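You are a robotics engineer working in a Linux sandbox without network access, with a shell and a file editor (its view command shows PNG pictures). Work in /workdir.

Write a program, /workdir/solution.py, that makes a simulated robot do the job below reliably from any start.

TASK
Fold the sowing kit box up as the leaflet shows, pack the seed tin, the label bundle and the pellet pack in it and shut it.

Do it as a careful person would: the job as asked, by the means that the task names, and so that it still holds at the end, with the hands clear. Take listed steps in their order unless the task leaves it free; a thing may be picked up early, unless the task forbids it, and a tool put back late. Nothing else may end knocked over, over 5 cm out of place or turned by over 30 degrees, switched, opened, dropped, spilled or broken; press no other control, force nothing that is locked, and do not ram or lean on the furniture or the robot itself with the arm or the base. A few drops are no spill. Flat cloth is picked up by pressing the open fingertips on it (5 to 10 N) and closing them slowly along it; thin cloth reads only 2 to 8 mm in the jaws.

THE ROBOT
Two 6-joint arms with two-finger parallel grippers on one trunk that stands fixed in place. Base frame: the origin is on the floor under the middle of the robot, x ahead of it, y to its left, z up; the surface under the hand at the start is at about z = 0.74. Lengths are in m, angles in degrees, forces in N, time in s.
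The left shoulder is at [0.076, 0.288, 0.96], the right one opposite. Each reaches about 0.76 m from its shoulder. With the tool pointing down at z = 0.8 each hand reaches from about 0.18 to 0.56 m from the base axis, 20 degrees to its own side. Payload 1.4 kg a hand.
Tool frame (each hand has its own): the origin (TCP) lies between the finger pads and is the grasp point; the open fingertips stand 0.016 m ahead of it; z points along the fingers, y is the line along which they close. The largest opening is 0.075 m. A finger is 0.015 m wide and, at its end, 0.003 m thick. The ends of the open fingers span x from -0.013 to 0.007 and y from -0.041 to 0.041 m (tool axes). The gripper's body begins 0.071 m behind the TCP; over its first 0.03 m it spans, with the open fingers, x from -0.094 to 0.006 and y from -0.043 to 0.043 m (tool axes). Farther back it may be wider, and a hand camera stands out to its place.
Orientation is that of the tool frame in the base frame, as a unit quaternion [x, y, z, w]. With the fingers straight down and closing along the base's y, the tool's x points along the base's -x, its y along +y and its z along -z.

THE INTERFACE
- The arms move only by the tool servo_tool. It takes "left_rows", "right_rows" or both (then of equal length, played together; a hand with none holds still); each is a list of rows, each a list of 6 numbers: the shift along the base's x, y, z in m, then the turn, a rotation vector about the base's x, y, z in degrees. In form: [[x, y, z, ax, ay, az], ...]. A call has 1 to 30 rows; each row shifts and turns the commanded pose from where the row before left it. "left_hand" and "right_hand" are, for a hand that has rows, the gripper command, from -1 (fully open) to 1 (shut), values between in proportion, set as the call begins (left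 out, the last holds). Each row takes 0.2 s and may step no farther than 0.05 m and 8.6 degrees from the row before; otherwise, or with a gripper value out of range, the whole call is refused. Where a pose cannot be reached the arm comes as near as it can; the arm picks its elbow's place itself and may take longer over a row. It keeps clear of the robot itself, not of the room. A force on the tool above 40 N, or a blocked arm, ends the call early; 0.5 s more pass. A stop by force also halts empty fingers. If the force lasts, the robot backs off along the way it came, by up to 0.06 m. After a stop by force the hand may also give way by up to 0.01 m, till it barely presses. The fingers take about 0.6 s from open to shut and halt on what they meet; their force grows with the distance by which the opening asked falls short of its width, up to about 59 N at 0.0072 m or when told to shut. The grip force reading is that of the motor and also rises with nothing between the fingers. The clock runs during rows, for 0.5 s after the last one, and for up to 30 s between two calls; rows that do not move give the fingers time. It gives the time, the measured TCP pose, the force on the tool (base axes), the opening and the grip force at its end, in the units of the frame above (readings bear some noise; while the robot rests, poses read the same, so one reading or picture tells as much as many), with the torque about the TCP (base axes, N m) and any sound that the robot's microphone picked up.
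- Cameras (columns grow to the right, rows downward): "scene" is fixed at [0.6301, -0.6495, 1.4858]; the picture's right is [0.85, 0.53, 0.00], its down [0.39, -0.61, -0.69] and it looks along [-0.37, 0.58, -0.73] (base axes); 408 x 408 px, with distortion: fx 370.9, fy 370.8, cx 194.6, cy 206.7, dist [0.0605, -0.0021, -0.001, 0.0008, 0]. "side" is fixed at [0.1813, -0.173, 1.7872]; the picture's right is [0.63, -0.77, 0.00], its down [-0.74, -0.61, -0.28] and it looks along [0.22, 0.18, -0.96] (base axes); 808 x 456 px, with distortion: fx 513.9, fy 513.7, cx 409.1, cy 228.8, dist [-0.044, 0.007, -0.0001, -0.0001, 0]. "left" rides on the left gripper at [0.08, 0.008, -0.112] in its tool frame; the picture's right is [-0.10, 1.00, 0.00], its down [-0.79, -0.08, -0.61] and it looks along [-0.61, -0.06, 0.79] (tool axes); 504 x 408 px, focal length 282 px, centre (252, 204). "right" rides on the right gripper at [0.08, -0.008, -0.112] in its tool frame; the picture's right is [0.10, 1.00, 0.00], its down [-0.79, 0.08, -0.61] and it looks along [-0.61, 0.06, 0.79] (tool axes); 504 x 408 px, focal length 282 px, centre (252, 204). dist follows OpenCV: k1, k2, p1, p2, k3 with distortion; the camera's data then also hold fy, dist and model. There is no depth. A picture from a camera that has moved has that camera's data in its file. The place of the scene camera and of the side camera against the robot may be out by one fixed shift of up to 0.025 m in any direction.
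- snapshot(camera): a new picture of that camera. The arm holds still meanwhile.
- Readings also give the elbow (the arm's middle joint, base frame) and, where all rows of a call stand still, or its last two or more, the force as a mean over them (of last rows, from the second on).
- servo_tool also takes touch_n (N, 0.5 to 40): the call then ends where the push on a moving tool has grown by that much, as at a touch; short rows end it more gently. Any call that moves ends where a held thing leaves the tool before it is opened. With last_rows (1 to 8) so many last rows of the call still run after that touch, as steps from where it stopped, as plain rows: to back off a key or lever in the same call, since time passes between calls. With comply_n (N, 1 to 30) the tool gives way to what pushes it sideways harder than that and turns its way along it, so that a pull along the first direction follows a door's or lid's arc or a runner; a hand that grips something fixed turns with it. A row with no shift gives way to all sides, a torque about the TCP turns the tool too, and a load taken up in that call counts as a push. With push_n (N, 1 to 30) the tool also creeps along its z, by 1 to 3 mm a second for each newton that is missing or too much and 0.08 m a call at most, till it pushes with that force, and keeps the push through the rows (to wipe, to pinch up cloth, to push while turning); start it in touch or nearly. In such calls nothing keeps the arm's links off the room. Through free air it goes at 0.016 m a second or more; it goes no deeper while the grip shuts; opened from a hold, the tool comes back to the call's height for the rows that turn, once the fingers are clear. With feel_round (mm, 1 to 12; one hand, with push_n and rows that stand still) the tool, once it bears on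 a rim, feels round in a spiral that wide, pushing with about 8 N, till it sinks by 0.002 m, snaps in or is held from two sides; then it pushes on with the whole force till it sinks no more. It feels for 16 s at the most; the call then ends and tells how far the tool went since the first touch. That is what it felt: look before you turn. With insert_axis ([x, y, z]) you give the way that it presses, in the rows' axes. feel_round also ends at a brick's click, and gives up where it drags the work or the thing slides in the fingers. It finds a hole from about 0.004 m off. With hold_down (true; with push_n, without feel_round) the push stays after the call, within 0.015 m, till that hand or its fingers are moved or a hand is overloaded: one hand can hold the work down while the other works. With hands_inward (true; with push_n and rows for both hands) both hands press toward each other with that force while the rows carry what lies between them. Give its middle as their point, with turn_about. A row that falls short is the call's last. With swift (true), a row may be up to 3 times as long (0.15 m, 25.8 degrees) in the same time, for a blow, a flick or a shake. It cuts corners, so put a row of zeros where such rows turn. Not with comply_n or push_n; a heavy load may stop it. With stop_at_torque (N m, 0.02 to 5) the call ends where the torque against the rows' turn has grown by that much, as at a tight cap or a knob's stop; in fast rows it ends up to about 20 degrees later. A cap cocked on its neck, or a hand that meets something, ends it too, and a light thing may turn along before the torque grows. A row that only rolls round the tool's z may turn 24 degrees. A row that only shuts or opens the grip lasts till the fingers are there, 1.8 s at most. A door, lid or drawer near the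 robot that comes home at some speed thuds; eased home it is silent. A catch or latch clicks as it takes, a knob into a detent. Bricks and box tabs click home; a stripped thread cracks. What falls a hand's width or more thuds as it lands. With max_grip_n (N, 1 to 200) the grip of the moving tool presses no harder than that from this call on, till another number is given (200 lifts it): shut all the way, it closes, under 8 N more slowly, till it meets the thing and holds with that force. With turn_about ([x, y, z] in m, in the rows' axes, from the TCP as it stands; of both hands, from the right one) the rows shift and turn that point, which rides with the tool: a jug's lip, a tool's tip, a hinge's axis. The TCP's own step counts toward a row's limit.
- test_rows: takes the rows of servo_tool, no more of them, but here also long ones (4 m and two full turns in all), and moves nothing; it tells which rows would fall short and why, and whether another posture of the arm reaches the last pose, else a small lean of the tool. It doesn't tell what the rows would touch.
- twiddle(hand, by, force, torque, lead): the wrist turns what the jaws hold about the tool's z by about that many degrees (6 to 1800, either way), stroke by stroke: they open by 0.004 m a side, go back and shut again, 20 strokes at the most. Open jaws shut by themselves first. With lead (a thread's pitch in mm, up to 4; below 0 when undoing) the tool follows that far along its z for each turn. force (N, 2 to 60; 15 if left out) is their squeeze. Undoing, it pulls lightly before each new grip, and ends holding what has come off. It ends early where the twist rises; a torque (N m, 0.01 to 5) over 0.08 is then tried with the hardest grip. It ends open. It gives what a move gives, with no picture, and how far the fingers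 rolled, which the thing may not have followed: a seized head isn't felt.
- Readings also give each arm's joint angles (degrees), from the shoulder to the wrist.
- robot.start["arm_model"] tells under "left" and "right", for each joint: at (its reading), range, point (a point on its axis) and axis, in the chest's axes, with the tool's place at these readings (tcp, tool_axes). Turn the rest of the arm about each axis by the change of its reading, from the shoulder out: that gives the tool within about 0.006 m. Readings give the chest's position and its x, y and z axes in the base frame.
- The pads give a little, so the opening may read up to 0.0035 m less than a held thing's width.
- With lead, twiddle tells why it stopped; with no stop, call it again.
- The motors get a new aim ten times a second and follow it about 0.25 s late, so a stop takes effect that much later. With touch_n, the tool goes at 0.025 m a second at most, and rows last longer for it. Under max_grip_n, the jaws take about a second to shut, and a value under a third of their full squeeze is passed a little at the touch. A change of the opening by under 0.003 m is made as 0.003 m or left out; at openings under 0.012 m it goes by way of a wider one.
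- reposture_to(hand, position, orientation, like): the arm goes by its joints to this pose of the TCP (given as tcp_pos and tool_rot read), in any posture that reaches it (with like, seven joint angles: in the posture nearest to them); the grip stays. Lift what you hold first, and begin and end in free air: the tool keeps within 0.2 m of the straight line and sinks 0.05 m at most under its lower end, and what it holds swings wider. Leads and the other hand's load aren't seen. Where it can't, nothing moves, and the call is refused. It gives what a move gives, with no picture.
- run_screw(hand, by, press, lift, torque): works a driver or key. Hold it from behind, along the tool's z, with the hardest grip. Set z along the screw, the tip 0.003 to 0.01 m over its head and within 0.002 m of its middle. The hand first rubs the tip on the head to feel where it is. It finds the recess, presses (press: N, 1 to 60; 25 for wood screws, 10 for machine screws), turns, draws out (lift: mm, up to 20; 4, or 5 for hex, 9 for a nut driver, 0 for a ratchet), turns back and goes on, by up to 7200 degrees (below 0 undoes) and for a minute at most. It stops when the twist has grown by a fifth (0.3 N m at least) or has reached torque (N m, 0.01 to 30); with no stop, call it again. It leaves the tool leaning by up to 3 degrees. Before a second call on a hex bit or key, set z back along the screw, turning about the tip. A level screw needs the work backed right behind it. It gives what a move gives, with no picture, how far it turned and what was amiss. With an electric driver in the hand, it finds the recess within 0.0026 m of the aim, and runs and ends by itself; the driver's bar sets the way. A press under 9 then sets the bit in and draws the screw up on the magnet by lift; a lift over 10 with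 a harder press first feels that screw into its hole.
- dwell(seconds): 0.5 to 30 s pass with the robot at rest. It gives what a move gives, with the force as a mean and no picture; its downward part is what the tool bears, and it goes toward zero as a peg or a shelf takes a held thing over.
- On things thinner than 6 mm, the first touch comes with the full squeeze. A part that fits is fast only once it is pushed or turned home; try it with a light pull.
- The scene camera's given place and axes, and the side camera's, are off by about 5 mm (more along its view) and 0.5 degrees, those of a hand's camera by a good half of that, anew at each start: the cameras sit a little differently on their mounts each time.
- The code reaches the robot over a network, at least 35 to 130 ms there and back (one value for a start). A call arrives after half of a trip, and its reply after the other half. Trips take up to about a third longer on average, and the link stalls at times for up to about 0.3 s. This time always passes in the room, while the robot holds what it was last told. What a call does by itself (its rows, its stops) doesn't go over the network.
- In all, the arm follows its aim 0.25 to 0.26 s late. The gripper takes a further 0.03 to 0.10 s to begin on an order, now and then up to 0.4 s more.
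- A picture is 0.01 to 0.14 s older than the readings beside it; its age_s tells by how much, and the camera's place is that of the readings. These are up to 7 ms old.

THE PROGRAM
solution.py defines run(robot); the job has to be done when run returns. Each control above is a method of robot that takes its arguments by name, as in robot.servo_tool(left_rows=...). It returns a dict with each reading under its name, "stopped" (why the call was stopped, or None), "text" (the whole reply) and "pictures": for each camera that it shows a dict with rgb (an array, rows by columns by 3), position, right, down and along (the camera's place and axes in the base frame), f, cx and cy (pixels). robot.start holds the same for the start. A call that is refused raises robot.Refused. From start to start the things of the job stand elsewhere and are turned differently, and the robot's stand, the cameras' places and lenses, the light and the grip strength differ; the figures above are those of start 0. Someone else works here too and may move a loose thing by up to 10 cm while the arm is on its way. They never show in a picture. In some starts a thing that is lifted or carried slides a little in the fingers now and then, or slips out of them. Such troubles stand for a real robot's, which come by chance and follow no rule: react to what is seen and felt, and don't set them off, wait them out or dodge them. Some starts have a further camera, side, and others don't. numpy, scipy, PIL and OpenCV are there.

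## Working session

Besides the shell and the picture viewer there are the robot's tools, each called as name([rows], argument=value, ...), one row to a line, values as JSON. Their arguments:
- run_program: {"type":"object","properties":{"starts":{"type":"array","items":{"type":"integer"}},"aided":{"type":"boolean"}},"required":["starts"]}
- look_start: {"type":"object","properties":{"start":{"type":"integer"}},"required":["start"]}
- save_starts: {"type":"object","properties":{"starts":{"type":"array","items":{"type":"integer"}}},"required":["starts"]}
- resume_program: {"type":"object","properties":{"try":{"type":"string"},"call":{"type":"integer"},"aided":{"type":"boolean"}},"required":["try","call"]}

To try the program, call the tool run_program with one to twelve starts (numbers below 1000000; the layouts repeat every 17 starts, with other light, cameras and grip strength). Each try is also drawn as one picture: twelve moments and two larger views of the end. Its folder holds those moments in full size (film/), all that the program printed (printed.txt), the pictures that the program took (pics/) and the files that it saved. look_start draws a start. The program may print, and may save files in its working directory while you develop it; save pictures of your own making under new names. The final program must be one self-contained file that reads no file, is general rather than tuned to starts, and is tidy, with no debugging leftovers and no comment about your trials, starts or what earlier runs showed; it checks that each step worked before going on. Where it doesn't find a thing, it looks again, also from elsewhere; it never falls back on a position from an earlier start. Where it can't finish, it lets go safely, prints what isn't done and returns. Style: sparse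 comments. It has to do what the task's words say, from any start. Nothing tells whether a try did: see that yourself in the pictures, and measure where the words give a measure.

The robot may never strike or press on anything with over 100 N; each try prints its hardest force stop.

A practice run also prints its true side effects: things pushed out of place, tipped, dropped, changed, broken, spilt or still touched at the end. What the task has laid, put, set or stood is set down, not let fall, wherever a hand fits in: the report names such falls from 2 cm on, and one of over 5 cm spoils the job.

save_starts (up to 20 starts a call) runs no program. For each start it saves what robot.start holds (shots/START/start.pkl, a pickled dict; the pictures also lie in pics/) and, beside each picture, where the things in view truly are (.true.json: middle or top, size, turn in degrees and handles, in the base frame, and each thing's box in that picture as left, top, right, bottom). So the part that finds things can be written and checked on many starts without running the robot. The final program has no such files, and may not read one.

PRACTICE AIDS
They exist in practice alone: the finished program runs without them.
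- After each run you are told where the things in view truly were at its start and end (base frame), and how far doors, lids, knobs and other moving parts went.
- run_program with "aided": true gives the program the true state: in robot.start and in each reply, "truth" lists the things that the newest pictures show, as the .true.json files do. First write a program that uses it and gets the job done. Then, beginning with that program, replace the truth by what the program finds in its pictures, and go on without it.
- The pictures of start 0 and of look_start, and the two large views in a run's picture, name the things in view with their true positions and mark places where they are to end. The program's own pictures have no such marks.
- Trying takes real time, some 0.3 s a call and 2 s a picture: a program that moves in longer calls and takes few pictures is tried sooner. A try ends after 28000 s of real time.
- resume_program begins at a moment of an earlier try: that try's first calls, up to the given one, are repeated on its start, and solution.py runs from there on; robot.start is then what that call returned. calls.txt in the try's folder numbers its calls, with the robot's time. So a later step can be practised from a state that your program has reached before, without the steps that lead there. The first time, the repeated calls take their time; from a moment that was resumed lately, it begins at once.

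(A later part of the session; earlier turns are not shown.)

```bash
cd /workdir && cat src/i_look.py src/j_main.py
```

```text
    def view(self, hand, target, azimuth, elevation, distance, heading=0, width=0):
        """Takes a picture of a place from about this direction."""
        swing, rise, share, spin = grid((0, -15, 15, -30, 30), (0, -8, 8, 16), (1, 0.9, 0.8, 0.7), range(-45, 46, 15))
        frame = leaning(azimuth + swing, 90 - elevation - rise, heading + spin)
        R = frame @ rot(EY, 21)
        q, margin = ik(hand, target - frame[..., 2] * (distance * share)[:, None] - R @ self.eyes.mounts[hand][0], R)
        cost = 0.15 * np.abs(swing) + 0.4 * np.abs(rise) + 40 * (1 - share) + 0.1 * np.abs(spin)
        keywords = dict(width=WIDE, slabs=self.box.slabs(), tip=-0.1)
        q = self.choose([(c, hand, a[None], m + 8 * (m > 6), keywords, a) for c, a, m in zip(cost, q, margin)], 'a viewpoint')
        self.travel(hand, q, width, rest=2)
        return self.eyes.take(hand)

    def note_items(self, views, names=SIZES, leeway=0.0):
        """Notes where things are seen, unless that is about where they were, and forgets those whose place shows bare."""

        def allowed(place):
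            return self.on_table(place) > -0.04 and self.leaflet.gap(np.r_[place, 0][None]) > 0

        for name in names:
            seen = self.eyes.spot(views, name, self.box, allowed)
            if seen:
                if name not in self.items or np.linalg.norm(seen.place - self.items[name].place) >= leeway:
                    self.items[name] = seen
            elif name in self.items:
                top, packed = self.items[name].points()[16:], self.packed(name)
                top = (top + top.mean(0)) / 2
                shown = [sample((v.brown if packed else v.bare).astype('f4'), v.project(top)) * ~blocked(self.box, v.place, top) for v in views]
                if np.mean(shown, axis=1).max() > 0.8:
                    del self.items[name]

    def survey(self):
        """Finds the blank, the errors of arms and cameras, the table, the leaflet and the things."""
        eyes, views = self.eyes, []
        for hand in HANDS:
            self.park(OTHER[hand])
            y = 0.04 + 0.2 * SIDE[hand]
            first = View(hand, self.arms.robot.start['pictures'][hand], eyes.mounts[hand], WIDE, np.zeros(2, 'f4'))
            views += [self.view(hand, vec(0.44, y, TABLE), 180, 65, 0.45, 0, WIDE), self.view(hand, vec(0.56, y, TABLE), 180, 55, 0.52, 0, WIDE)]
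            eyes.sight_fingers(views[-2:] + [first])
            views += [self.view(hand, vec(0.4, y + d, TABLE), 180, 82, 0.4, heading) for d, heading in ((0.08, 80), (-0.08, -80))]
        for view in views:
            eyes.place(view)
        self.box = eyes.locate(views[::4] + views[2::4], self.box, (0.16, 0.3), 180, 0.02)
        self.park('left')
        views.append(self.view('right', self.box.world(vec(0, 0.02, 0)), -110, 55, 0.42, 45))
        reverse = Box(*self.box.world(vec(0, 0.13, 0))[:2], wrap(self.box.yaw + 180))
        self.box = eyes.calibrate(views[:4] + views[:3:-1], [self.box, reverse])
        self.table = find_table(views, self.box)
        self.leaflet = find_leaflet(views) or self.leaflet
        self.note_items(views)
        self.home = self.homes()[0]

    def homes(self):
        """Poses in which both hands get at all of the box, and no flap ends just at the table's edge."""
        yaw, y = (0, -0.04) if abs(self.box.yaw) < 90 else (180, 0.06)
        xs = np.arange(0.1, 0.45, 0.002)
        near = xs[np.argmax(self.on_table(np.c_[xs, 0 * xs + y]) > 0)]
        x = max(near + 0.154, 0.385) if near < 0.264 else max(near + 0.1, 0.372)
        return [Box(x + dx, y + dy, yaw + turn) for dx, dy, turn in ((0, 0, 0), (0, 0.03, 0), (-0.012, -0.02, 0), (0, 0, 10), (0, 0, -10))]

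    def calibrate(self):
        """Refines the errors of arms and cameras where the work is done."""
        views = []
        for hand in HANDS:
            self.park(OTHER[hand])
            middle = self.box.world(vec(0, 0.06, 0)) + 0.08 * SIDE[hand] * EY
            for azimuth, elevation, distance, heading in ((180, 70, 0.38, 0), (100, 55, 0.3, -70), (-110, 65, 0.3, 70), (150, 80, 0.27, 0)):
                views.append(self.view(hand, middle, SIDE[hand] * azimuth, elevation, distance, SIDE[hand] * heading))
        self.box, self.calibrated = self.eyes.calibrate(views, [self.box]), True

    def look(self, changed=(), loose=()):
        """Finds the box, these creases and the things anew."""
        self.let_go()
        self.taken = None
        names = list(changed) + list(loose) or list(PANELS)
        corners = np.vstack([self.box.corners(n) for c in names for n in family(c)])
        target = (corners.min(0) + corners.max(0)) / 2
        views = []
        for hand in sorted(HANDS, key=lambda h: self.arms.pose(h)[0][2]):
            views.append(self.view(hand, target, 125 * SIDE[hand], 52, 0.4))
        self.relocate(self.eyes.track(views, self.box, list(changed), list(loose)))
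        if self.box.angles['front wall'] > 80:
            self.box = self.box.bent(ROLLED)
        else:
            self.arms.clicks = 0
        wall, lid = self.box.angles['back wall'], self.box.angles['lid']
        if wall > SPRUNG_BACK and wall + lid < 150:
            self.box = self.box.but(back_wall=SPRUNG_BACK, lid=wall + lid - SPRUNG_BACK)
        self.note_items(views, leeway=0.024)

    def search(self, name):
        """Looks all over the table for a thing."""
        for hand, x, y, heading in (('right', 0.5, -0.2, 0), ('right', 0.4, -0.25, 80), ('right', 0.62, -0.15, -40), ('right', 0.35, -0.1, -80),
                                    ('left', 0.45, 0.2, 0), ('left', 0.4, 0.35, 80), ('left', 0.55, 0.05, -60)):
            self.park(OTHER[hand])
            self.note_items([self.view(hand, vec(x, y, TABLE), 180, 90 - 70 * (x - 0.2), 0.45, heading)])
            if name in self.items:
                return

    def go_home(self):
        if self.box.angles['front wall'] > 80:
            return self.tow(self.home)
        flat = [n for n in self.box.flat() if n != 'wall top']
        spots = [s for n, s in DRAG_SPOTS if n in flat and self.on_table(vec(self.box.world(vec(*s, 0)), self.home.world(vec(*s, 0)))).min() > 0.012]
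        self.shift(self.home, spots)

    def astray(self):
        return max(abs(self.box.x - self.home.x) / 0.008, abs(self.box.y - self.home.y) / 0.018, abs(wrap(self.box.yaw - self.home.yaw)) / 3.5)

    def ears(self, end, least, *arguments):
        for word in HANDS:
            name = f'{word} {end} ear'
            if self.box.angles[name] < (least if self.tries[f'turn the {name} in'] < 3 else 62):
                yield f'turn the {name} in', functools.partial(self.fold_ear, name, *arguments), [name], [f'{word} side']

    def too_low(self, name, way):
        """Whether no finger gets under a flap as it lies, or has just failed to."""
        return self.box.angles[name] < (18 if self.doing == f'fold the {name} {way}' else 11)

    def steps(self):
        """What is still to do, in order: what it is called, the action, the creases it changes and those it may stir."""
        a, do = self.box.angles, functools.partial
        sides = [('left', -1), ('right', 1)]
        walls = ['left side', 'right side']
        rolled = a['front wall'] > 80
        flat = bool(a['back wall'] + a['lid'] < 12)
        if a['back wall'] + a['lid'] > 166 and a['lid flap'] > 45:
            return
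        for name in SIZES:
            if name not in self.items and not self.calibrated and self.tries[f'find the {name}'] < 2:
                yield f'find the {name}', do(self.search, name), None, None
        for name, item in self.items.items():
            if flat and not (rolled and self.packed(name)) and self.in_the_way(item):
                yield f'put the {name} aside', do(self.put_aside, name), [], []
        crowded = any(slab_gap(item.points(), self.box.slabs(), 0.03) < 0.025 for item in self.items.values() if not self.packed(item.name))
        if self.astray() > (1 if crowded or not self.calibrated else 1.6 if rolled else 3) * max(self.slides - 2, 1):
            yield 'slide the box within reach', self.go_home, [], []
        if not self.calibrated:
            yield 'measure the blank', self.calibrate, None, None
        if not rolled:
            for name in walls:
                if self.too_low(name, 'up'):
                    yield f'lift the {name}', do(self.lift_edge, name, [0, 0.03, -0.03]), [name], []
            for word, s in sides:
                name, holds = f'{word} side', [(s * x, y) for y in (0.03, -0.03, 0.06, -0.06, 0.1, -0.1) for x in (-0.01, -0.04)]
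                if a[name] < (40 if max(a[f'{word} front ear'], a[f'{word} back ear']) > 30 else 86 if self.tries[f'fold the {name} up'] < 3 else 65):
                    yield f'fold the {name} up', do(self.fold_over, name, 168, [0, 0.03, -0.03], holds, 12), family(name), []
            if sum(a[name] for name in FRONT) < 11:
                yield 'lift the inner wall', do(self.lift_edge, 'inner wall', [0, 0.02, -0.02]), ['inner wall'], FRONT[:1]
            yield from self.ears('front', 62, 155, [(0, 0.06), (0, 0.1), (0, 0.15), (0, 0.2)])
            yield from self.ears('back', 82, 160, [(0, -0.1), (0, -0.15)] if a['front wall'] < 10 else FLOOR, 20)
            down = a['front wall'] < 30 and a['wall top'] + a['inner wall'] < 75
            for name in walls:
                if name not in self.righted and (a[name] < 78 or not down):
                    yield f'push the {name} upright', do(self.right_side, name, INSIDE + [(0, 0.1), (0, 0.15)]), [], family(name)
            if down:
                yield 'fold the front wall up', do(self.raise_front, INSIDE), ['front wall', 'inner wall'], walls
            yield 'roll the front wall over the ears', do(self.roll_front, INSIDE), FRONT, walls
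        if self.arms.clicks < 2 and self.tries['click the tabs home'] < 4:
            yield 'click the tabs home', self.seat_front, FRONT, []
        floor = [(*self.box.local(item.place)[:2], CARD + item.size[2]) for item in self.items.values() if self.packed(item.name)] or FLOOR
        if a['back wall'] < 15:
            yield from self.ears('back', 80, 160, floor + [(0, 0.18)] * flat, 20)
        if flat:
            for word, s in sides:
                name = f'{word} lid wing'
                if self.too_low(name, 'in'):
                    yield f'lift the {name}', do(self.lift_edge, name, [-s * 0.013, s * 0.012]), [name], []
            if self.too_low('lid flap', 'in'):
                yield 'lift the lid flap', do(self.lift_edge, 'lid flap', [0, 0.02, -0.02]), ['lid flap'], []
            for word, s in sides:
                name, holds = f'{word} lid wing', [(s * x, y) for y in (0.135, 0.16, 0.11) for x in (-0.06, -0.035, 0)]
                if a[name] < 90:
                    yield f'fold the {name} in', do(self.fold_over, name, 176, [-s * 0.013, s * 0.012], holds, 12), [name], []
            if a['lid flap'] < 45:
                yield 'fold the lid flap in', do(self.fold_over, 'lid flap', 120, [0, 0.03, -0.03], [(0, 0.14), (0, 0.16), (0, 0.11)]), ['lid flap'], []
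            yield 'lift the lid', do(self.lift_lid, floor), ['back wall', 'lid'], ['lid flap']
        failures = self.tries['shut the lid']
        if self.tries['crease the lid flap'] < (failures + 2 if a['lid flap'] < 42 else failures // 4):
            yield 'crease the lid flap', do(self.crease_flap, floor), ['back wall', 'lid', 'lid flap'], []
        if max(a['back wall'], a['lid']) < 22 or not self.tries['fold the back wall up']:
            yield 'fold the back wall up', do(self.raise_back, floor), ['back wall', 'lid'], ['lid flap']
        for name in SIZES:
            if name not in self.items:
                yield f'find the {name}', do(self.search, name), None, None
            if not self.packed(name):
                yield f'pack the {name}', do(self.pack, name), [], []
        yield 'shut the lid', self.shut_lid, ['back wall', 'lid', 'lid flap'], []

    def recover(self):
        """Lets go of whatever the hands hold and takes them up out of the way."""
        arms = self.arms
        arms.fleeing, self.holder = True, None
        for hand in HANDS:
            with contextlib.suppress(Trouble):
                q = arms.joints(hand)
                p, R = fk(hand, q)
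                arms.move(hand, q, step=0.02)
                if arms.reading[hand + '_grip_force'] > 4 and arms.width(hand) > 0.002:
                    if self.taken and p[2] > TABLE + 0.02:
                        with contextlib.suppress(Trouble):
                            arms.move(hand, moved(hand, q, (TABLE + 0.012 - p[2]) * EZ), step=0.005, touch_n=6)
                        q = arms.joints(hand)
                    arms.jaws(hand, min(arms.width(hand) + (0.012 if self.taken else 0.045), WIDE))
                if p[2] < TABLE + 0.12:
                    back = moved(hand, q, -0.05 * R[:, 2])
                    arms.move(hand, [back, moved(hand, back, 0.05 * EZ)], step=0.015)
        for hand in HANDS:
            with contextlib.suppress(Trouble):
                self.park(hand)
        arms.fleeing = False

    def persist(self, action, *arguments):
        for self.attempt in (1, 2, 3):
            try:
                return action(*arguments)
            except Trouble as trouble:
                say('TROUBLE', trouble)
                if self.attempt == 3:
                    raise
                self.recover()

    def work(self):
        self.persist(self.survey)
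        tries = self.tries
        while step := next(self.steps(), None):
            self.doing, action, changed, loose = step
            tries[self.doing] += 1
            self.slides = self.slides + 1 if action == self.go_home else 0
            if tries[self.doing] > (30 if self.slides else 12):
                raise Trouble('every try failed')
            self.attempt = 1 if self.slides else tries[self.doing]
            say('STEP', self.doing, tries[self.doing])
            try:
                action()
            except OutOfReach as trouble:
                say('REACH', trouble)
                if self.astray() < 1:
                    self.home = self.homes()[tries[self.doing] % 5]
                changed, loose = [], []
                try:
                    self.go_home()
                except Trouble:
                    self.recover()
            except Trouble as trouble:
                say('TROUBLE', trouble)
                self.recover()
            if changed is not None:
                self.persist(self.look, changed, loose)
        for hand in HANDS:
            self.park(hand)


def run(robot):
    job = Job(robot)
    try:
        job.work()
    except Trouble as trouble:
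        job.recover()
        print(f'Not done: could not {job.doing} ({trouble}), nor what follows it.')
```

```bash
cd /workdir && cat /tmp/res.py; cat mk; cat seg; ls runs | tail -8; head -c 1500 runs/095_start147/printed.txt; echo; ls runs/095_start147 runs/096*; tail -5 runs/095_start147/calls.txt
```

```text
OPT.update(until="lid wing", trust=False, limit=4)
def run(robot):
    job = DevJob(robot); arms = job.arms
    try:
        job.spy.truth = {}
        arms.aim = {h: arms.read(h) for h in HANDS}; job.spy.aim = dict(arms.aim); job.holder = None; arms.clicks = 0; job.righted = set()
        for h in HANDS: job.spy.snapshot(h)
        job.spy.snapshot('scene')
        job.box = job.spy.box()
        say('TRUE', job.spy.state())
        for h in HANDS: arms.adrift[h] = 0.001; job.park(h)
        if OPT.get('rolled'): job.box = job.box.bent(ROLLED); job.look(FRONT, ['left side', 'right side'])
        job.work(); say('DONE')
    except Stop: say('STOPPED')
    except Exception:
        import traceback; say('CRASH', traceback.format_exc())
OPT['rolled'] = True
#!/bin/bash
# mk 'python options' [start|-] [run:call ...]
export OMP_NUM_THREADS=1 OPENBLAS_NUM_THREADS=1
cd /workdir; python - "${@:3}" > /tmp/state.py <<'P'
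import sys,glob,pickle,zlib
B=[]
for a in sys.argv[1:]:
    run,n=a.split(':'); b=None
    f=open(glob.glob(f'runs/{run}*/states.pkl')[0],'rb')
    try:
        while True:
            d=pickle.load(f)
            if d['n']==int(n): b=d
    except EOFError: pass
    assert b; B.append(b)
print('\nSTATE_BYTES =',repr(zlib.compress(pickle.dumps(B)) if B else None))
P
cat src/*.py /tmp/state.py dev/shim.py > solution.py
if [ -f "$1" ]; then cat "$1" >> solution.py; else echo "$1" >> solution.py; fi
if [ "$2" != "-" ]; then python dev/dry.py ${2:-0}; else python -m py_compile solution.py; fi
#!/bin/bash
# seg RUN FROM TO : full log between two call numbers
./oe $1 | awk -v a=$2 -v b=$3 '{ if (match($0,/^#[0-9]+/)) n=substr($0,2,RLENGTH-1)+0; if (n>=a && n<=b) print }' | cut -c1-${W:-230}
094_start128
094_start129
094_start130
095_start130
095_start147
095_start164
095_start181
096_start130

runs/095_start147:
calls.txt
film
film.png
out.txt
pics
printed.txt
rec.pkl
solution.py
states.pkl

runs/096_start130:
calls.txt
film
film.png
out.txt
pics
printed.txt
rec.pkl
solution.py
states.pkl
572 996.0 s servo_tool
573 1000.1 s servo_tool
574 1000.2 s snapshot
575 1003.0 s servo_tool
576 1003.1 s snapshot
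```

```bash
cd /workdir && cat src/d_eyes.py | sed -n '/def track/,/def spot/p'; sed -n '1,140p' src/b_box.py
```

```text
    def track(self, views, box, changed, loose):
        """The box as these views show it, even if it has been moved or other creases have been bent."""

        def score(state):
            return sum(v.agreement(state, PANELS) for v in views)

        best = self.trace(views, box, changed, loose)
        for guess in (box, best):
            found = self.locate(views, guess, 0.108, 30)
            if np.hypot(found.x - best.x, found.y - best.y) > 0.014 or abs(wrap(found.yaw - best.yaw)) > 7:
                best = max(best, self.trace(views, found, changed, loose), key=score)
        for name in PANELS:
            if name not in changed + ['wall top'] and abs(best.angles[name]) > 8:
                bent = self.scan(views, best, [name], swing(best, name), SURPRISE)
                if bent is not best:
                    say('   surprise', name, round(best.angles[name]), round(bent.angles[name]), round(score(bent) - score(best)))
                    best = self.trace(views, bent, changed, loose + [name])
        return best

    def spot(self, views, name, box, allowed):


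CARD = 0.003
CREASE = 1.75
BAND_OFFSET = 0.01
LEAFLET_LEAN = 20.0
LEAFLET_HEIGHT = 0.28
LEAFLET_WIDTH = 0.42
SIZES = {'seed tin': (0.053, 0.053, 0.02), 'label bundle': (0.1, 0.02, 0.018), 'pellet pack': (0.07, 0.045, 0.02)}


def mirrored(half):
    return half + [(-x, y) for x, y in half[::-1]]


def blank_panels():
    """Name -> (parent, middle of the crease, outward direction, outline) of the flat blank."""
    panels = {
        'base': (None, (0, 0), (0, 1), mirrored([(81.5, -76.6), (81.5, 76.5)])),
        'front wall': ('base', (0, -76.6), (0, -1), mirrored([(82.5, -124.7), (82.5, -76.6)])),
        'wall top': ('front wall', (0, -124.7), (0, -1), mirrored([(79.5, -131.5), (79.5, -124.7)])),
        'inner wall': ('wall top', (0, -131.5), (0, -1), mirrored([(76.5, -177.8), (79, -131.5)])),
        'back wall': ('base', (0, 76.5), (0, 1), mirrored([(81.5, 76.5), (81.5, 124.3)])),
        'lid': ('back wall', (0, 124.3), (0, 1), mirrored([(77, 124.3), (77, 267.6)])),
        'lid flap': ('lid', (0, 267.6), (0, 1), mirrored([(73, 267.6), (61, 310.1)])),
    }
    right = {
        'side': ('base', (81.5, 0), (1, 0), [(81.5, -73.3), (130.3, -73.3), (130.3, 73.3), (81.5, 73.3)]),
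        'front ear': ('side', (106.8, -73.3), (0, -1),
                      [(85, -133.2), (118, -133.2), (128.5, -115), (128.5, -73.3), (85, -73.3)]),
        'back ear': ('side', (106.8, 73.3), (0, 1), [(85, 73.3), (128.5, 73.3), (128.5, 110), (118, 130), (85, 130)]),
        'lid wing': ('lid', (77, 198), (1, 0), [(77, 132), (86, 134.5), (95, 141), (104, 151), (112, 163),
                                                (117.7, 176), (117.7, 247), (77, 262.5)]),
    }
    for word, s in (('left', -1), ('right', 1)):
        for name, (parent, crease, out, outline) in right.items():
            panels[f'{word} {name}'] = (f'{word} side' if parent == 'side' else parent, (s * crease[0], crease[1]),
                                        (s * out[0], out[1]), [(s * x, y) for x, y in outline[::s]])
    return {name: (parent, vec(*crease, CARD * 500) / 1000, vec(*out, 0), np.array(outline) / 1000)
            for name, (parent, crease, out, outline) in panels.items()}


PANELS = blank_panels()
EXTENTS = {name: (np.r_[panel[3].min(0), 0], np.r_[panel[3].max(0), CARD]) for name, panel in PANELS.items()}


def slab_gap(points, slabs, far=0.016):
    """The least distance, up to `far`, from each set of points (..., n, 3) to slabs (axes, origin, low and high corner)."""
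    flat = points.reshape(-1, 3)
    least = np.full(len(flat), far)
    bounds = [(R @ (low + high) / 2 + t, np.abs(R) @ (high - low) / 2 + far) for R, t, low, high in slabs]
    near = np.flatnonzero(flat[:, 2] < max((middle[2] + half[2] for middle, half in bounds), default=0))
    x, y, z = flat[near].T.copy()
    for (R, t, low, high), (middle, half) in zip(slabs, bounds):
        i = near[(np.abs(x - middle[0]) < half[0]) & (np.abs(y - middle[1]) < half[1]) & (np.abs(z - middle[2]) < half[2])]
        p = (flat[i] - t) @ R
        least[i] = np.minimum(least[i], np.linalg.norm(np.maximum(np.maximum(low - p, p - high), 0), axis=1))
    return least.reshape(points.shape[:-1]).min(-1)


def raised(states):
    """The slabs of all panels that are off the table in any of these states."""
    return list({np.round(slab[0], 2).tobytes() + slab[2].tobytes(): slab for s in states for slab in s.slabs(s.flat())}.values())


class Box:
    """Where the box stands and how far each crease is folded."""

    def __init__(self, x, y, yaw, angles=None):
        self.x, self.y, self.yaw = x, y, yaw
        self.angles = dict.fromkeys(PANELS, 0.0) if angles is None else dict(angles)
        self.placed = {}

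    def but(self, **angles):
        return Box(self.x, self.y, self.yaw, {**self.angles, **{k.replace('_', ' '): v for k, v in angles.items()}})

    def bent(self, angles):
        return Box(self.x, self.y, self.yaw, {**self.angles, **angles})

    @property
    def axes(self):
        return rot(EZ, self.yaw)

    def world(self, p):
        return np.asarray(p, float) @ self.axes.T + (self.x, self.y, TABLE)

    def local(self, p):
        return (np.asarray(p, float) - (self.x, self.y, TABLE)) @ self.axes

    def frames(self):
        """Name -> (R, t) that take points of the flat blank to where that panel has them."""
        frames = self.placed
        for name, (parent, crease, out, _) in PANELS.items():
            if name in frames:
                break
            if parent is None:
                frames[name] = self.axes, vec(self.x, self.y, TABLE)
            else:
                R, t = frames[parent]
                fold = rot((out[1], -out[0], 0), self.angles[name])
                frames[name] = R @ fold, t + R @ (crease - fold @ crease)
        return frames

    def slabs(self, skip=()):
        return [(R, t, *EXTENTS[name]) for name, (R, t) in self.frames().items() if name not in skip]

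    def flat(self):
        """The panels that lie on the table."""
        return [n for n, (R, t) in self.frames().items() if R[2, 2] > 0.97 and (R @ PANELS[n][1] + t)[2] < TABLE + 0.01]

    def corners(self, name):
        R, t = self.frames()[name]
        outline = PANELS[name][3]
        return np.vstack([np.c_[outline, np.full(len(outline), z)] for z in (0, CARD)]) @ R.T + t

    def hinge(self, name):
        """A point on a crease and the axis about which it folds."""
        _, crease, out, _ = PANELS[name]
        R, t = self.frames()[name]
        return R @ crease + t, R @ np.cross(out, EZ)

    def spring(self, name, angle):
        """The moment that holds a crease at an angle, from where it rests now."""
        _, crease, out, outline = PANELS[name]
        edge = outline[np.abs((outline - crease[:2]) @ out[:2]) < 0.001]
        strain = min(angle - self.angles[name], 17.5 + 0.3 * max(angle, 25))
        return CREASE * np.ptp(edge, axis=0).max() * np.radians(strain + 6)


def rest_after(angle):
    return float(np.clip(0.62 * (angle - 18), 0, 95))


def reach_of(name):
    _, crease, out, outline = PANELS[name]
    return ((outline - crease[:2]) @ out[:2]).max()


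def edge_of(name):
    _, crease, out, _ = PANELS[name]
```

```bash
cd /workdir && sed -n '/def scan/,/def track/p' src/d_eyes.py; grep -n "def swing" -A14 src/*.py; grep -n "ROLLED\|SURPRISE" src/*.py; sed -n '/^def astride/,/^def /p' src/*.py; cat ss sx oe
```

```text
    def scan(self, views, box, names, angles, gain=0):
        """The best of these angles for these creases. With a gain, the outline alone must show it to be better by so much."""
        states = [box] + [box.bent(dict(zip(names, a))) for a in np.reshape(angles, (-1, len(names)))]
        scores = vec(*[sum(v.agreement(s, [] if gain else family(names[0])) for v in views) for s in states])
        return states[np.argmax(scores)] if scores.max() > scores[0] + gain else box

    def trace(self, views, box, changed, loose):
        """Fits the box from a pose near the true one. The changed creases may have any angle, the loose ones a little more or less."""
        steady = [n for n in PANELS if not any(n in family(c) for c in changed)]
        box = self.fit(views, box, (24, 12, 6, 3), names=steady)[0]
        for _ in range(2):
            for pair, angles in PAIRS.items():
                if set(pair) <= set(changed):
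                    box = self.scan(views, box, pair, angles)
            for name in changed:
                if name not in ('back wall', 'lid'):
                    box = self.scan(views, box, [name], swing(box, name))
        nudges = vec(-1, 1, -2, 2, -4, 4, -6, 6, -9, 9)
        pairs = [(a, b) for a in changed + loose for b in changed + loose if b in family(a)[1:] and 'ear' not in b]
        for names in (pairs + [[name] for name in changed + loose]) * 3:
            box = self.scan(views, box, names, vec(*[box.angles[n] for n in names]) + np.outer(nudges, (1, -1)[:len(names)]))
        return self.fit(views, box, (3, 2), dict.fromkeys(changed + loose, 1.5))[0]

    def track(self, views, box, changed, loose):
src/d_eyes.py:47:def swing(box, name):
src/d_eyes.py-48-    return np.arange(-60 if 'ear' in name else -80 if name == 'lid flap' and box.angles['back wall'] > 30 else 0, 125, 4)
src/d_eyes.py-49-
src/d_eyes.py-50-
src/d_eyes.py-51-def blocked(box, eye, points, names=PANELS, ahead=0.0):
src/d_eyes.py-52-    """Whether these panels cross each line of sight more than so far ahead of its point."""
src/d_eyes.py-53-    rays = points - eye
src/d_eyes.py-54-    limit = 1 - ahead / np.linalg.norm(rays, axis=1)
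src/d_eyes.py-55-    hit = np.zeros(len(points), bool)
src/d_eyes.py-56-    for name in names:
src/d_eyes.py-57-        R, t = box.frames()[name]
src/d_eyes.py-58-        origin, local, hull = (eye - t) @ R, rays @ R, MARKS[name][3]
src/d_eyes.py-59-        along = (CARD / 2 - origin[2]) / (local[:, 2] + 1e-12)
src/d_eyes.py-60-        crossing = origin[:2] + along[:, None] * local[:, :2]
src/d_eyes.py-61-        hit |= (along < limit) & (along > 0) & ((crossing @ hull[:, :2].T + hull[:, 2]).max(1) < 0)
src/d_eyes.py:7:SURPRISE = 400
src/d_eyes.py:377:                bent = self.scan(views, best, [name], swing(best, name), SURPRISE)
src/e_job.py:5:ROLLED = {'front wall': 90, 'wall top': 80, 'inner wall': 100, 'left front ear': 90, 'right front ear': 90}
src/f_two.py:327:        self.box = box.bent(ROLLED)
src/i_look.py:84:            self.box = self.box.bent(ROLLED)
def astride(out, roll, lean, flip):
    """Tool axes with the jaws across a crease: rolled about it and leant along it."""
    along = np.cross(out, EZ)
    z = -EZ * cosd(lean) + along * sind(lean)
    return rot(along, roll) @ np.c_[np.cross(flip * out, z), flip * out, z]


def leaning(azimuth, tilt, spin):
#!/bin/bash
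# short logs of the given runs
for r in "$@"; do for d in /workdir/runs/$r*; do echo "=== $(basename $d)"; grep -E '^[^# ]|^  [a-z]|stopped|CRASH|Error|File' $d/out.txt | cut -c1-${W:-190}; done; done
#!/bin/bash
# only the retries and troubles of the given runs
for r in "$@"; do for d in /workdir/runs/$r*; do echo "=== $(basename $d)"; awk '/^(LOOK|SURVEY|CALIBRATE|SEARCH)/{split($2,a,"#");n=a[2]} /^STEP/{ if ($NF>1 && $0!~/slide/) printf "%s@%s; ", substr($0,6), n } /^(REACH|TROUBLE|FAILED|CRASH|STOPPED|DONE)|surprise/{printf "<%s> ", substr($0,1,70)} END{print ""}' $d/out.txt | sed 's/the //g'; done; done
#!/bin/bash
# log (latest, or of run $1) with the err lines joined to their calls
cat $(ls -d /workdir/runs/$1* | tail -1)/out.txt | python3 -c "
import sys,re
out=[]
for l in sys.stdin:
    l=l.rstrip()
    if l.startswith('      err') and out: out[-1]+=' |'+re.sub(r'slid \[-?0 -?0 0\] ','',l[5:]).replace('-0.0','0').replace('.0 ',' ')
    else: out.append(l)
print('\n'.join(re.sub(r'-0\b(?!\.)','0',l)[:230] for l in out))"
```

```bash
cd /workdir && ./seg 096 0 400 | grep -v "err " | head -150 | cut -c1-210
```

```text
TRUE ('box 411 -44 -2.8', {'B': 0, 'FW': 52, 'WT': 39, 'IW': 66, 'BW': 0, 'L': 0, 'LF': 0, 'LS': 92, 'LFE': 88, 'LBE': 97, 'LLW': 0, 'RS': 0, 'RFE': 88, 'RBE': 93, 'RLW': 0})
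```

```bash
cd /workdir && ./ss 096 | cut -c1-200 | head -90; grep -n "PAIRS" -B1 -A3 src/d_eyes.py | head -30
```

```text
=== 096_start130
TRUE ('box 411 -44 -2.8', {'B': 0, 'FW': 52, 'WT': 39, 'IW': 66, 'BW': 0, 'L': 0, 'LF': 0, 'LS': 92, 'LFE': 88, 'LBE': 97, 'LLW': 0, 'RS': 0, 'RFE': 88, 'RBE': 93, 'RLW': 0})
LOOK #573 t1010 cpu5.4 box 411 -71 -2.5 err -0.3 -26.6 0.4 FW=52(+38) WT=39(+41) IW=66(+34) LS=92(-4) LFE=88 LBE=97 RS=92(+3) RFE=88 RBE=93
STEP slide the box within reach 1
tow right [11 31 2] [-0.00 -0.00 1.00]
TROUBLE the front wall is not in the jaws
LOOK #590 t1041 cpu1.2 box 413 -8 -4.5 err -1.3 3.4 -0.4 FW=44(-2) WT=38(+42) IW=66(+34) LS=92(-4) LFE=88(+2) LBE=97 RS=92(+3) RFE=88(+2) RBE=93
STEP push the left side upright 1
left side right 0.0 0.0 150.0 0.0 hold left [0.0 150.0 3.0] [0.18 0.18 0.97]
LOOK #613 t1083 cpu1.2 box 413 -8 -4.3 err -1.3 2.9 -0.2 FW=44(-2) WT=38(+42) IW=66(+34) LS=92 LFE=88(+18) LBE=97(-4) RS=92(+3) RFE=88(+2) RBE=93
STEP push the right side upright 1
right side right 225.0 15.0 0.0 0.0 hold left [-0.0 100.0 3.0] [0.00 0.26 0.97]
LOOK #638 t1121 cpu1.1 box 406 -7 -7.6 err 1.0 3.3 0.4 FW=44(-2) WT=38(+42) IW=66(+34) LS=92 LFE=88(+18) LBE=97(-4) RS=92(+3) RFE=88(-10) RBE=93(-4)
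STEP roll the front wall over the ears 1
roll right -1 0 hold left [0.0 55.0 3.0] [-0.53 0.41 0.74]
#657 L[5 57 10] w0 f[0 -0 -1] R[-1 -64 8] w30 f[0 -0 0] FW=87 WT=48 IW=105 LBE=99 box 406 -9 -8.0 stopped in row 1 (right hand): the held thing left the tool; the commanded pose is now the m
  squeezed 8.4
LOOK #678 t1182 cpu3.2 box 405 -33 -7.2 err -1.2 -25.2 -0.2 FW=52(+38) WT=38(+42) IW=71(+29) LS=92(-5) LFE=89 LBE=98(-5) RS=91(+3) RFE=88(+2) RBE=93(-4)
STEP slide the box within reach 2
tow right [17 -7 7] [-0.00 -0.00 1.00]
TROUBLE the front wall is not in the jaws
LOOK #695 t1211 cpu1.1 box 406 -5 -7.6 err 0.5 2.7 -0.4 FW=48(-2) WT=38(+42) IW=71(+29) LS=92(-5) LFE=88 LBE=97(-4) RS=92(+2) RFE=88(+2) RBE=93(-4)
STEP push the left side upright 2
left side right 90.0 0.0 150.0 0.0 hold left [-0.0 150.0 3.0] [0.00 0.26 0.97]
LOOK #721 t1256 cpu1.2 box 405 -5 -7.6 err -1.2 2.5 -0.4 FW=48(-2) WT=38(+42) IW=71(+29) LS=92 LFE=88(+2) LBE=97(-4) RS=92(+2) RFE=88(+2) RBE=93(-4)
STEP push the right side upright 2
right side right 270.0 30.0 0.0 0.0 hold left [0.0 100.0 3.0] [-0.00 -0.00 1.00]
LOOK #745 t1291 cpu1.2 box 403 -6 -8.6 err 0.3 2.3 0.2 FW=48(-2) WT=38(+42) IW=71(+29) LS=92 LFE=88(+2) LBE=97(-4) RS=92(+3) RFE=88(+8) RBE=93(-2)
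STEP roll the front wall over the ears 2
roll right -1 10 hold left [0.0 55.0 3.0] [-0.10 0.66 0.74]
#765 L[1 53 9] w0 f[-1 1 -0] R[-5 -64 8] w29 f[-0 1 -1] FW=88 WT=44 IW=109 LFE=90 RFE=90 stopped in row 1 (right hand): the held thing left the tool; the commanded pose is now the measured o
  squeezed 8.4
LOOK #786 t1352 cpu2.9 box 428 -18 2.5 err 3.1 -25.5 0.5 FW=52(+38) WT=35(+45) IW=72(+28) LS=92(-5) LFE=89 LBE=97(-4) RS=92(-10) RFE=88 RBE=93
STEP click the tabs home 1
LOOK #820 t1406 cpu7.9 box 414 20 -7.7 err -3.1 -37.1 0.2 FW=16(+74) WT=35(+45) IW=72(+28) LS=91(-4) LFE=84(+6) LBE=97(-4) RS=89 RFE=80(+10) RBE=93(-91)
STEP slide the box within reach 3
tow right [8 -60 8] [-0.00 -0.00 1.00]
TROUBLE the front wall is not in the jaws
LOOK #839 t1444 cpu1.2 box 420 71 -7.7 err 1.4 -2.8 0.1 FW=15(-7) WT=26(+54) IW=62(-49) LS=91(-4) LFE=84(-118) LBE=97(-4) RS=89 RFE=79(+11) RBE=93(-91)
STEP slide the box within reach 4
shift 70.8 [2 -111 8] left [2 265 3] [-0.00 -0.00 1.00] right [-43 -5 3] [-0.18 -0.18 0.97]
LOOK #860 t1480 cpu0.9 box 413 -34 -0.8 err 0.4 -1.7 0.1 FW=18(-11) WT=26(+54) IW=62(-49) LS=90(-4) LFE=84(-53) LBE=97(-4) RS=89(+2) RFE=79(+11) RBE=93(-91)
STEP turn the left front ear in 1
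REACH no way to reach the left front ear with both hands
shift 71.1 [9 -6 1] left [-1 251 3] [-0.00 -0.00 1.00] right [-41 -19 3] [-0.00 -0.00 1.00]
LOOK #881 t1513 cpu0.8 box 418 -36 -0.2 err 0.7 -2.0 -0.2 FW=18(-11) WT=26(+54) IW=62(-49) LS=90(-4) LFE=84(-53) LBE=97(-4) RS=89(+2) RFE=79(+11) RBE=93(-91)
STEP turn the left front ear in 2
REACH no way to reach the left front ear with both hands
shift 71.1 [-8 -24 0] left [1 253 3] [-0.00 -0.00 1.00] right [-39 -17 3] [-0.00 -0.00 1.00]
LOOK #901 t1545 cpu0.8 box 411 -58 0.1 err 1.3 -1.5 -0.2 FW=19(-11) WT=26(+54) IW=62(-49) LS=90(-4) LFE=84(-53) LBE=97(-4) RS=89(+2) RFE=79(+11) RBE=93(-91)
STEP turn the left front ear in 3
REACH no way to reach the left front ear with both hands
shift 71.1 [11 18 10] left [4 248 3] [-0.00 -0.00 1.00] right [-42 -21 3] [-0.00 -0.00 1.00]
LOOK #922 t1578 cpu0.8 box 422 -39 9.0 err 1.4 -2.3 0.0 FW=19(-11) WT=26(+54) IW=62(-49) LS=90(-4) LFE=84(-53) LBE=96(-4) RS=89(+2) RFE=79(+11) RBE=93(-91)
STEP turn the left front ear in 4
REACH no way to reach the left front ear with both hands
shift 71.1 [-0 -1 -19] left [-11 251 3] [-0.00 -0.00 1.00] right [-39 -22 3] [-0.00 -0.00 1.00]
LOOK #943 t1612 cpu0.7 box 428 -36 -4.6 err -0.1 -2.0 0.3 FW=19(-11) WT=26(+54) IW=62(-49) LS=90(-4) LFE=84(-53) LBE=96(-4) RS=89(+2) RFE=79(+11) RBE=93(-91)
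STOPPED
7-SURPRISE = 400
8:PAIRS = {('front wall', 'inner wall'): grid(range(0, 97, 8), range(0, 113, 8)).T,
9-         ('back wall', 'lid'): np.r_[grid(range(0, 61, 6), range(0, 73, 6)).T, [(88, a) for a in (70, 78, 86, 94)]]}
10-PLAY = vec(0.16, 0.12, 0.08, 0.17, 0.22, 0.25)
11-
--
351-        for _ in range(2):
352:            for pair, angles in PAIRS.items():
353-                if set(pair) <= set(changed):
354-                    box = self.scan(views, box, pair, angles)
355-            for name in changed:
```

```bash
cd /workdir && W=200 ./seg 095_start130 500 562 | head -90
```

```text
#501 R[3 -131 237] w0 f[-2 0 0]  box 406 -47 -6.1
   surprise front wall 44 40 585
LOOK #502 t921 cpu1.6 box 409 -45 -6.1 err 2.9 2.4 -0.0 FW=44(-3) WT=1(+3) IW=21 LS=92(-2) LFE=88 LBE=97 RS=88(+2) RFE=84(-2) RBE=88
STEP roll the front wall over the ears 1
roll right -1 0 hold left [0.0 55.0 3.0] [-0.05 0.50 0.87]
#503 R[-6 -335 242] w0 f[0 1 0]  box 406 -47 -6.0
#504 L[9 55 79] w0 f[-2 1 0]
#505 L[9 55 16] w0 f[1 0 0]
#506 L[6 55 14] w0 f[1 0 0]
#507 L[4 53 13] w0 f[0 0 0]
#508 L[1 55 7] w0 f[2 -1 -5]
#509 L[1 59 4] w0 f[0 2 -14]
#510 R[1 -184 107] w56 f[0 0 -1]
#511 R[3 -183 47] w56 f[0 0 -1]
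#512 R[3 -180 47] w56 f[-1 -1 -1]
#513 L[0 59 4] w0 f[1 2 -13] R[2 -154 43] w56 f[1 0 0] FW=46 RS=87 | err 0 0 [1 2 -2] ff [0 0.5 0.0] felt [0.1 1.8 -1.5]
#514 L[0 57 4] w0 f[0 -1 -14] R[1 -146 45] w56 f[1 -1 0] FW=51 WT=2 LFE=89 RFE=85 | err 4 4 [1 -1 2] slid [-1 -1 0] ff [0 0.7 0.0] felt [0.1 1.3 -0.6]
#515 L[-1 57 4] w0 f[0 0 -14] R[1 -139 50] w56 f[-1 0 2] FW=55 RS=86 | err 8 8 [0 -1 1] slid [-1 -2 0] ff [0 1 0.0] felt [0.1 0.8 0.1]
#516 L[0 58 4] w0 f[0 1 -14] R[1 -132 54] w56 f[0 1 0] FW=62 RFE=86 | err 12 11 [1 1 1] ff [0 1.2 0.0] felt [0.2 0.7 0.5]
#517 L[0 58 4] w0 f[0 0 -14] R[1 -123 58] w56 f[0 1 1] FW=69 RFE=87 | err 15 16 [1 -2 0] slid [-1 0 0] ff [0 1.4 0.0] felt [0.1 0.8 0.6]
#518 L[0 58 4] w0 f[0 0 -12] R[1 -114 59] w55 f[1 1 0] FW=76 RFE=88 | err 20 19 [1 2 1] slid [-1 0 0] ff [0 1.7 -0.7] felt [0 1.1 -0.1]
#519 L[0 58 4] w0 f[1 0 -14] R[1 -108 60] w56 f[2 1 0] FW=81 | err 22 21 [1 2 0] ff [0 1.8 -1.5] felt [0.3 2.2 -1.4]
#520 L[0 58 4] w0 f[2 -1 -14] R[1 -100 60] w55 f[2 2 0] FW=87 LFE=90 RFE=89 | err 24 24 [1 0 0] slid [-1 0 0] ff [0 2.5 -2.2] felt [0.5 3.1 -2.0]
#521 L[-1 57 4] w0 f[1 0 -12] R[3 -92 57] w55 f[1 3 -2] FW=90 WT=7 IW=28 RFE=90 | err 27 28 [-2 -1 1] slid [-1 -2 0] ff [0 3.6 -3.3] felt [0.2 3.8 -2.8]
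#522 L[-1 56 4] w0 f[0 0 -10] R[3 -86 53] w55 f[1 4 -5] FW=91 WT=13 IW=40 | err 34 32 [-2 2 1] slid [-1 -2 0] ff [0 4.7 -6.3] felt [0.1 5.6 -6.2]
#523 L[0 56 4] w0 f[2 -3 -14] R[2 -82 48] w55 f[1 4 -7] WT=28 IW=45 RFE=91 | err 40 39 [-1 3 1] slid [-1 -3 0] ff [0 4 -7.5] felt [-0.3 5.5 -7.3]
#524 L[0 56 4] w0 f[1 -2 -14] R[3 -70 43] w52 f[0 3 -4] WT=48 IW=42 LFE=91 RFE=92 | err 44 44 [-1 -1 0] slid [-1 -3 0] ff [0 3.6 -7.0] felt [-0.2 4.4 -6.4]
#525 L[0 56 4] w0 f[2 -1 -13] R[2 -58 40] w43 f[2 3 -4] WT=57 IW=43 LFE=90 RFE=93 | err 48 48 [-1 -8 -2] slid [-1 -2 0] ff [0 3.3 -6.3] felt [-0.2 1.9 -4.7]
#526 L[0 58 4] w0 f[1 1 -14] R[2 -58 37] w37 f[2 2 -4] FW=90 WT=65 IW=46 RS=87 | err 52 50 [0 -3 -4] slid [0 -1 0] ff [0 3 -5.6] felt [-0.2 1.6 -5.3]
#527 L[1 58 4] w0 f[0 -1 -14] R[2 -58 33] w35 f[0 2 -6] WT=69 IW=52 | err 54 53 [0 -2 -4] slid [0 -1 0] ff [0 2.9 -5.2] felt [-0.1 2.2 -6.2]
#528 L[0 58 4] w0 f[2 0 -15] R[2 -60 24] w32 f[2 2 -4] WT=82 IW=54 RS=89 | err 57 57 [0 -1 0] slid [-1 -1 0] ff [0 2.7 -4.7] felt [-0.1 1.6 -5.2]
#529 L[0 58 4] w0 f[0 -1 -12] R[3 -62 20] w28 f[1 1 -4] WT=93 IW=53 RS=90 RFE=91 | err 60 59 [-1 -1 -1] slid [0 -1 0] ff [0 2.5 -4.1] felt [0 1.3 -5.4]
#530 L[0 58 4] w0 f[0 0 -12] R[3 -62 19] w28 f[0 1 -4] WT=94 | err 60 60 [-1 -1 0] slid [-1 -1 0] ff [0 2.5 -4.1] felt [-0.1 1.2 -5.2]
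#531 L[0 58 4] w0 f[0 0 -13] R[3 -72 22] w8 f[-2 -2 -3] WT=69 IW=111 RFE=90 box 406 -46 -6.0
#532 R[3 -72 22] w8 f[-1 -1 -2]
#533 R[3 -72 22] w8 f[-2 -1 -4]
  squeezed 8.4
#534 R[3 -72 22] w9 f[0 0 -3]
#535 R[3 -72 22] w9 f[0 0 -4]
#536 L[0 58 4] w0 f[0 1 -14] R[3 -73 22] w9 f[1 2 -3] WT=72 IW=108
#537 L[0 58 4] w0 f[1 -1 -14] R[3 -73 23] w10 f[0 3 -6] WT=76 IW=104 BW=1 box 406 -46 -6.0 tilt1
#538 L[0 58 4] w0 f[1 1 -12] R[3 -74 22] w12 f[1 5 -7] WT=80 IW=101 RBE=87 box 406 -46 -6.0 heard: click, click
#539 R[2 -74 25] w12 f[1 2 -4]  box 406 -46 -6.0 tilt1
#540 R[2 -72 32] w17 f[1 0 -1] WT=79 IW=100 BW=0 box 406 -46 -5.9 right hand out of reach, approached as far as the arm can: row 1 (row 1: the arm can't take that pose from this posture; short by 0.0 
#541 R[-1 -71 29] w60 f[0 0 1]
#542 R[-1 -72 101] w60 f[-1 0 1]
#543 L[3 61 72] w0 f[0 0 1]
#544 L[-70 119 235] w0 f[0 1 0]
#546 R[-51 -129 238] w0 f[0 0 0]
LOOK #547 t981 cpu2.9 box 406 -44 -6.1 err 0.3 1.7 -0.1 FW=90 WT=79 IW=100 LS=92(-4) LFE=90 LBE=97 RS=90(+2) RFE=90 RBE=87
STEP slide the box within reach 3
tow right [16 4 6] [-0.00 -0.00 1.00]
#548 L[-78 423 241] w0 f[0 1 0]
#549 R[-5 -72 94] w40 f[0 0 0]
#550 R[-2 -72 34] w40 f[0 0 0]
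#551 R[-5 -74 32] w9 f[1 0 -1] WT=80 BW=-2 L=-2 box 407 -44 -6.2 tilt3
#552 R[-5 -74 32] w9 f[1 0 0]
#553 R[-4 -76 32] w9 f[2 1 1]  box 422 -39 -0.2 tilt3
#554 R[-4 -75 32] w9 f[0 0 0]
#555 R[-4 -75 32] w9 f[3 1 1]  box 423 -39 0.0 tilt3
#556 R[-4 -75 31] w35 f[0 0 0] IW=99 BW=0 L=0 box 423 -39 0.0
#557 R[-4 -75 31] w35 f[0 0 0]
#558 R[-4 -74 89] w35 f[-1 1 0]
#559 R[-66 -8 239] w0 f[-1 0 0]
#561 L[-61 243 240] w0 f[0 -1 0]
LOOK #562 t1007 cpu0.8 box 424 -40 -0.3 err 0.5 -0.9 -0.3 FW=90 WT=80 IW=99 LS=92(-4) LFE=90 LBE=97 RS=90(+2) RFE=90 RBE=87
STOPPED
```

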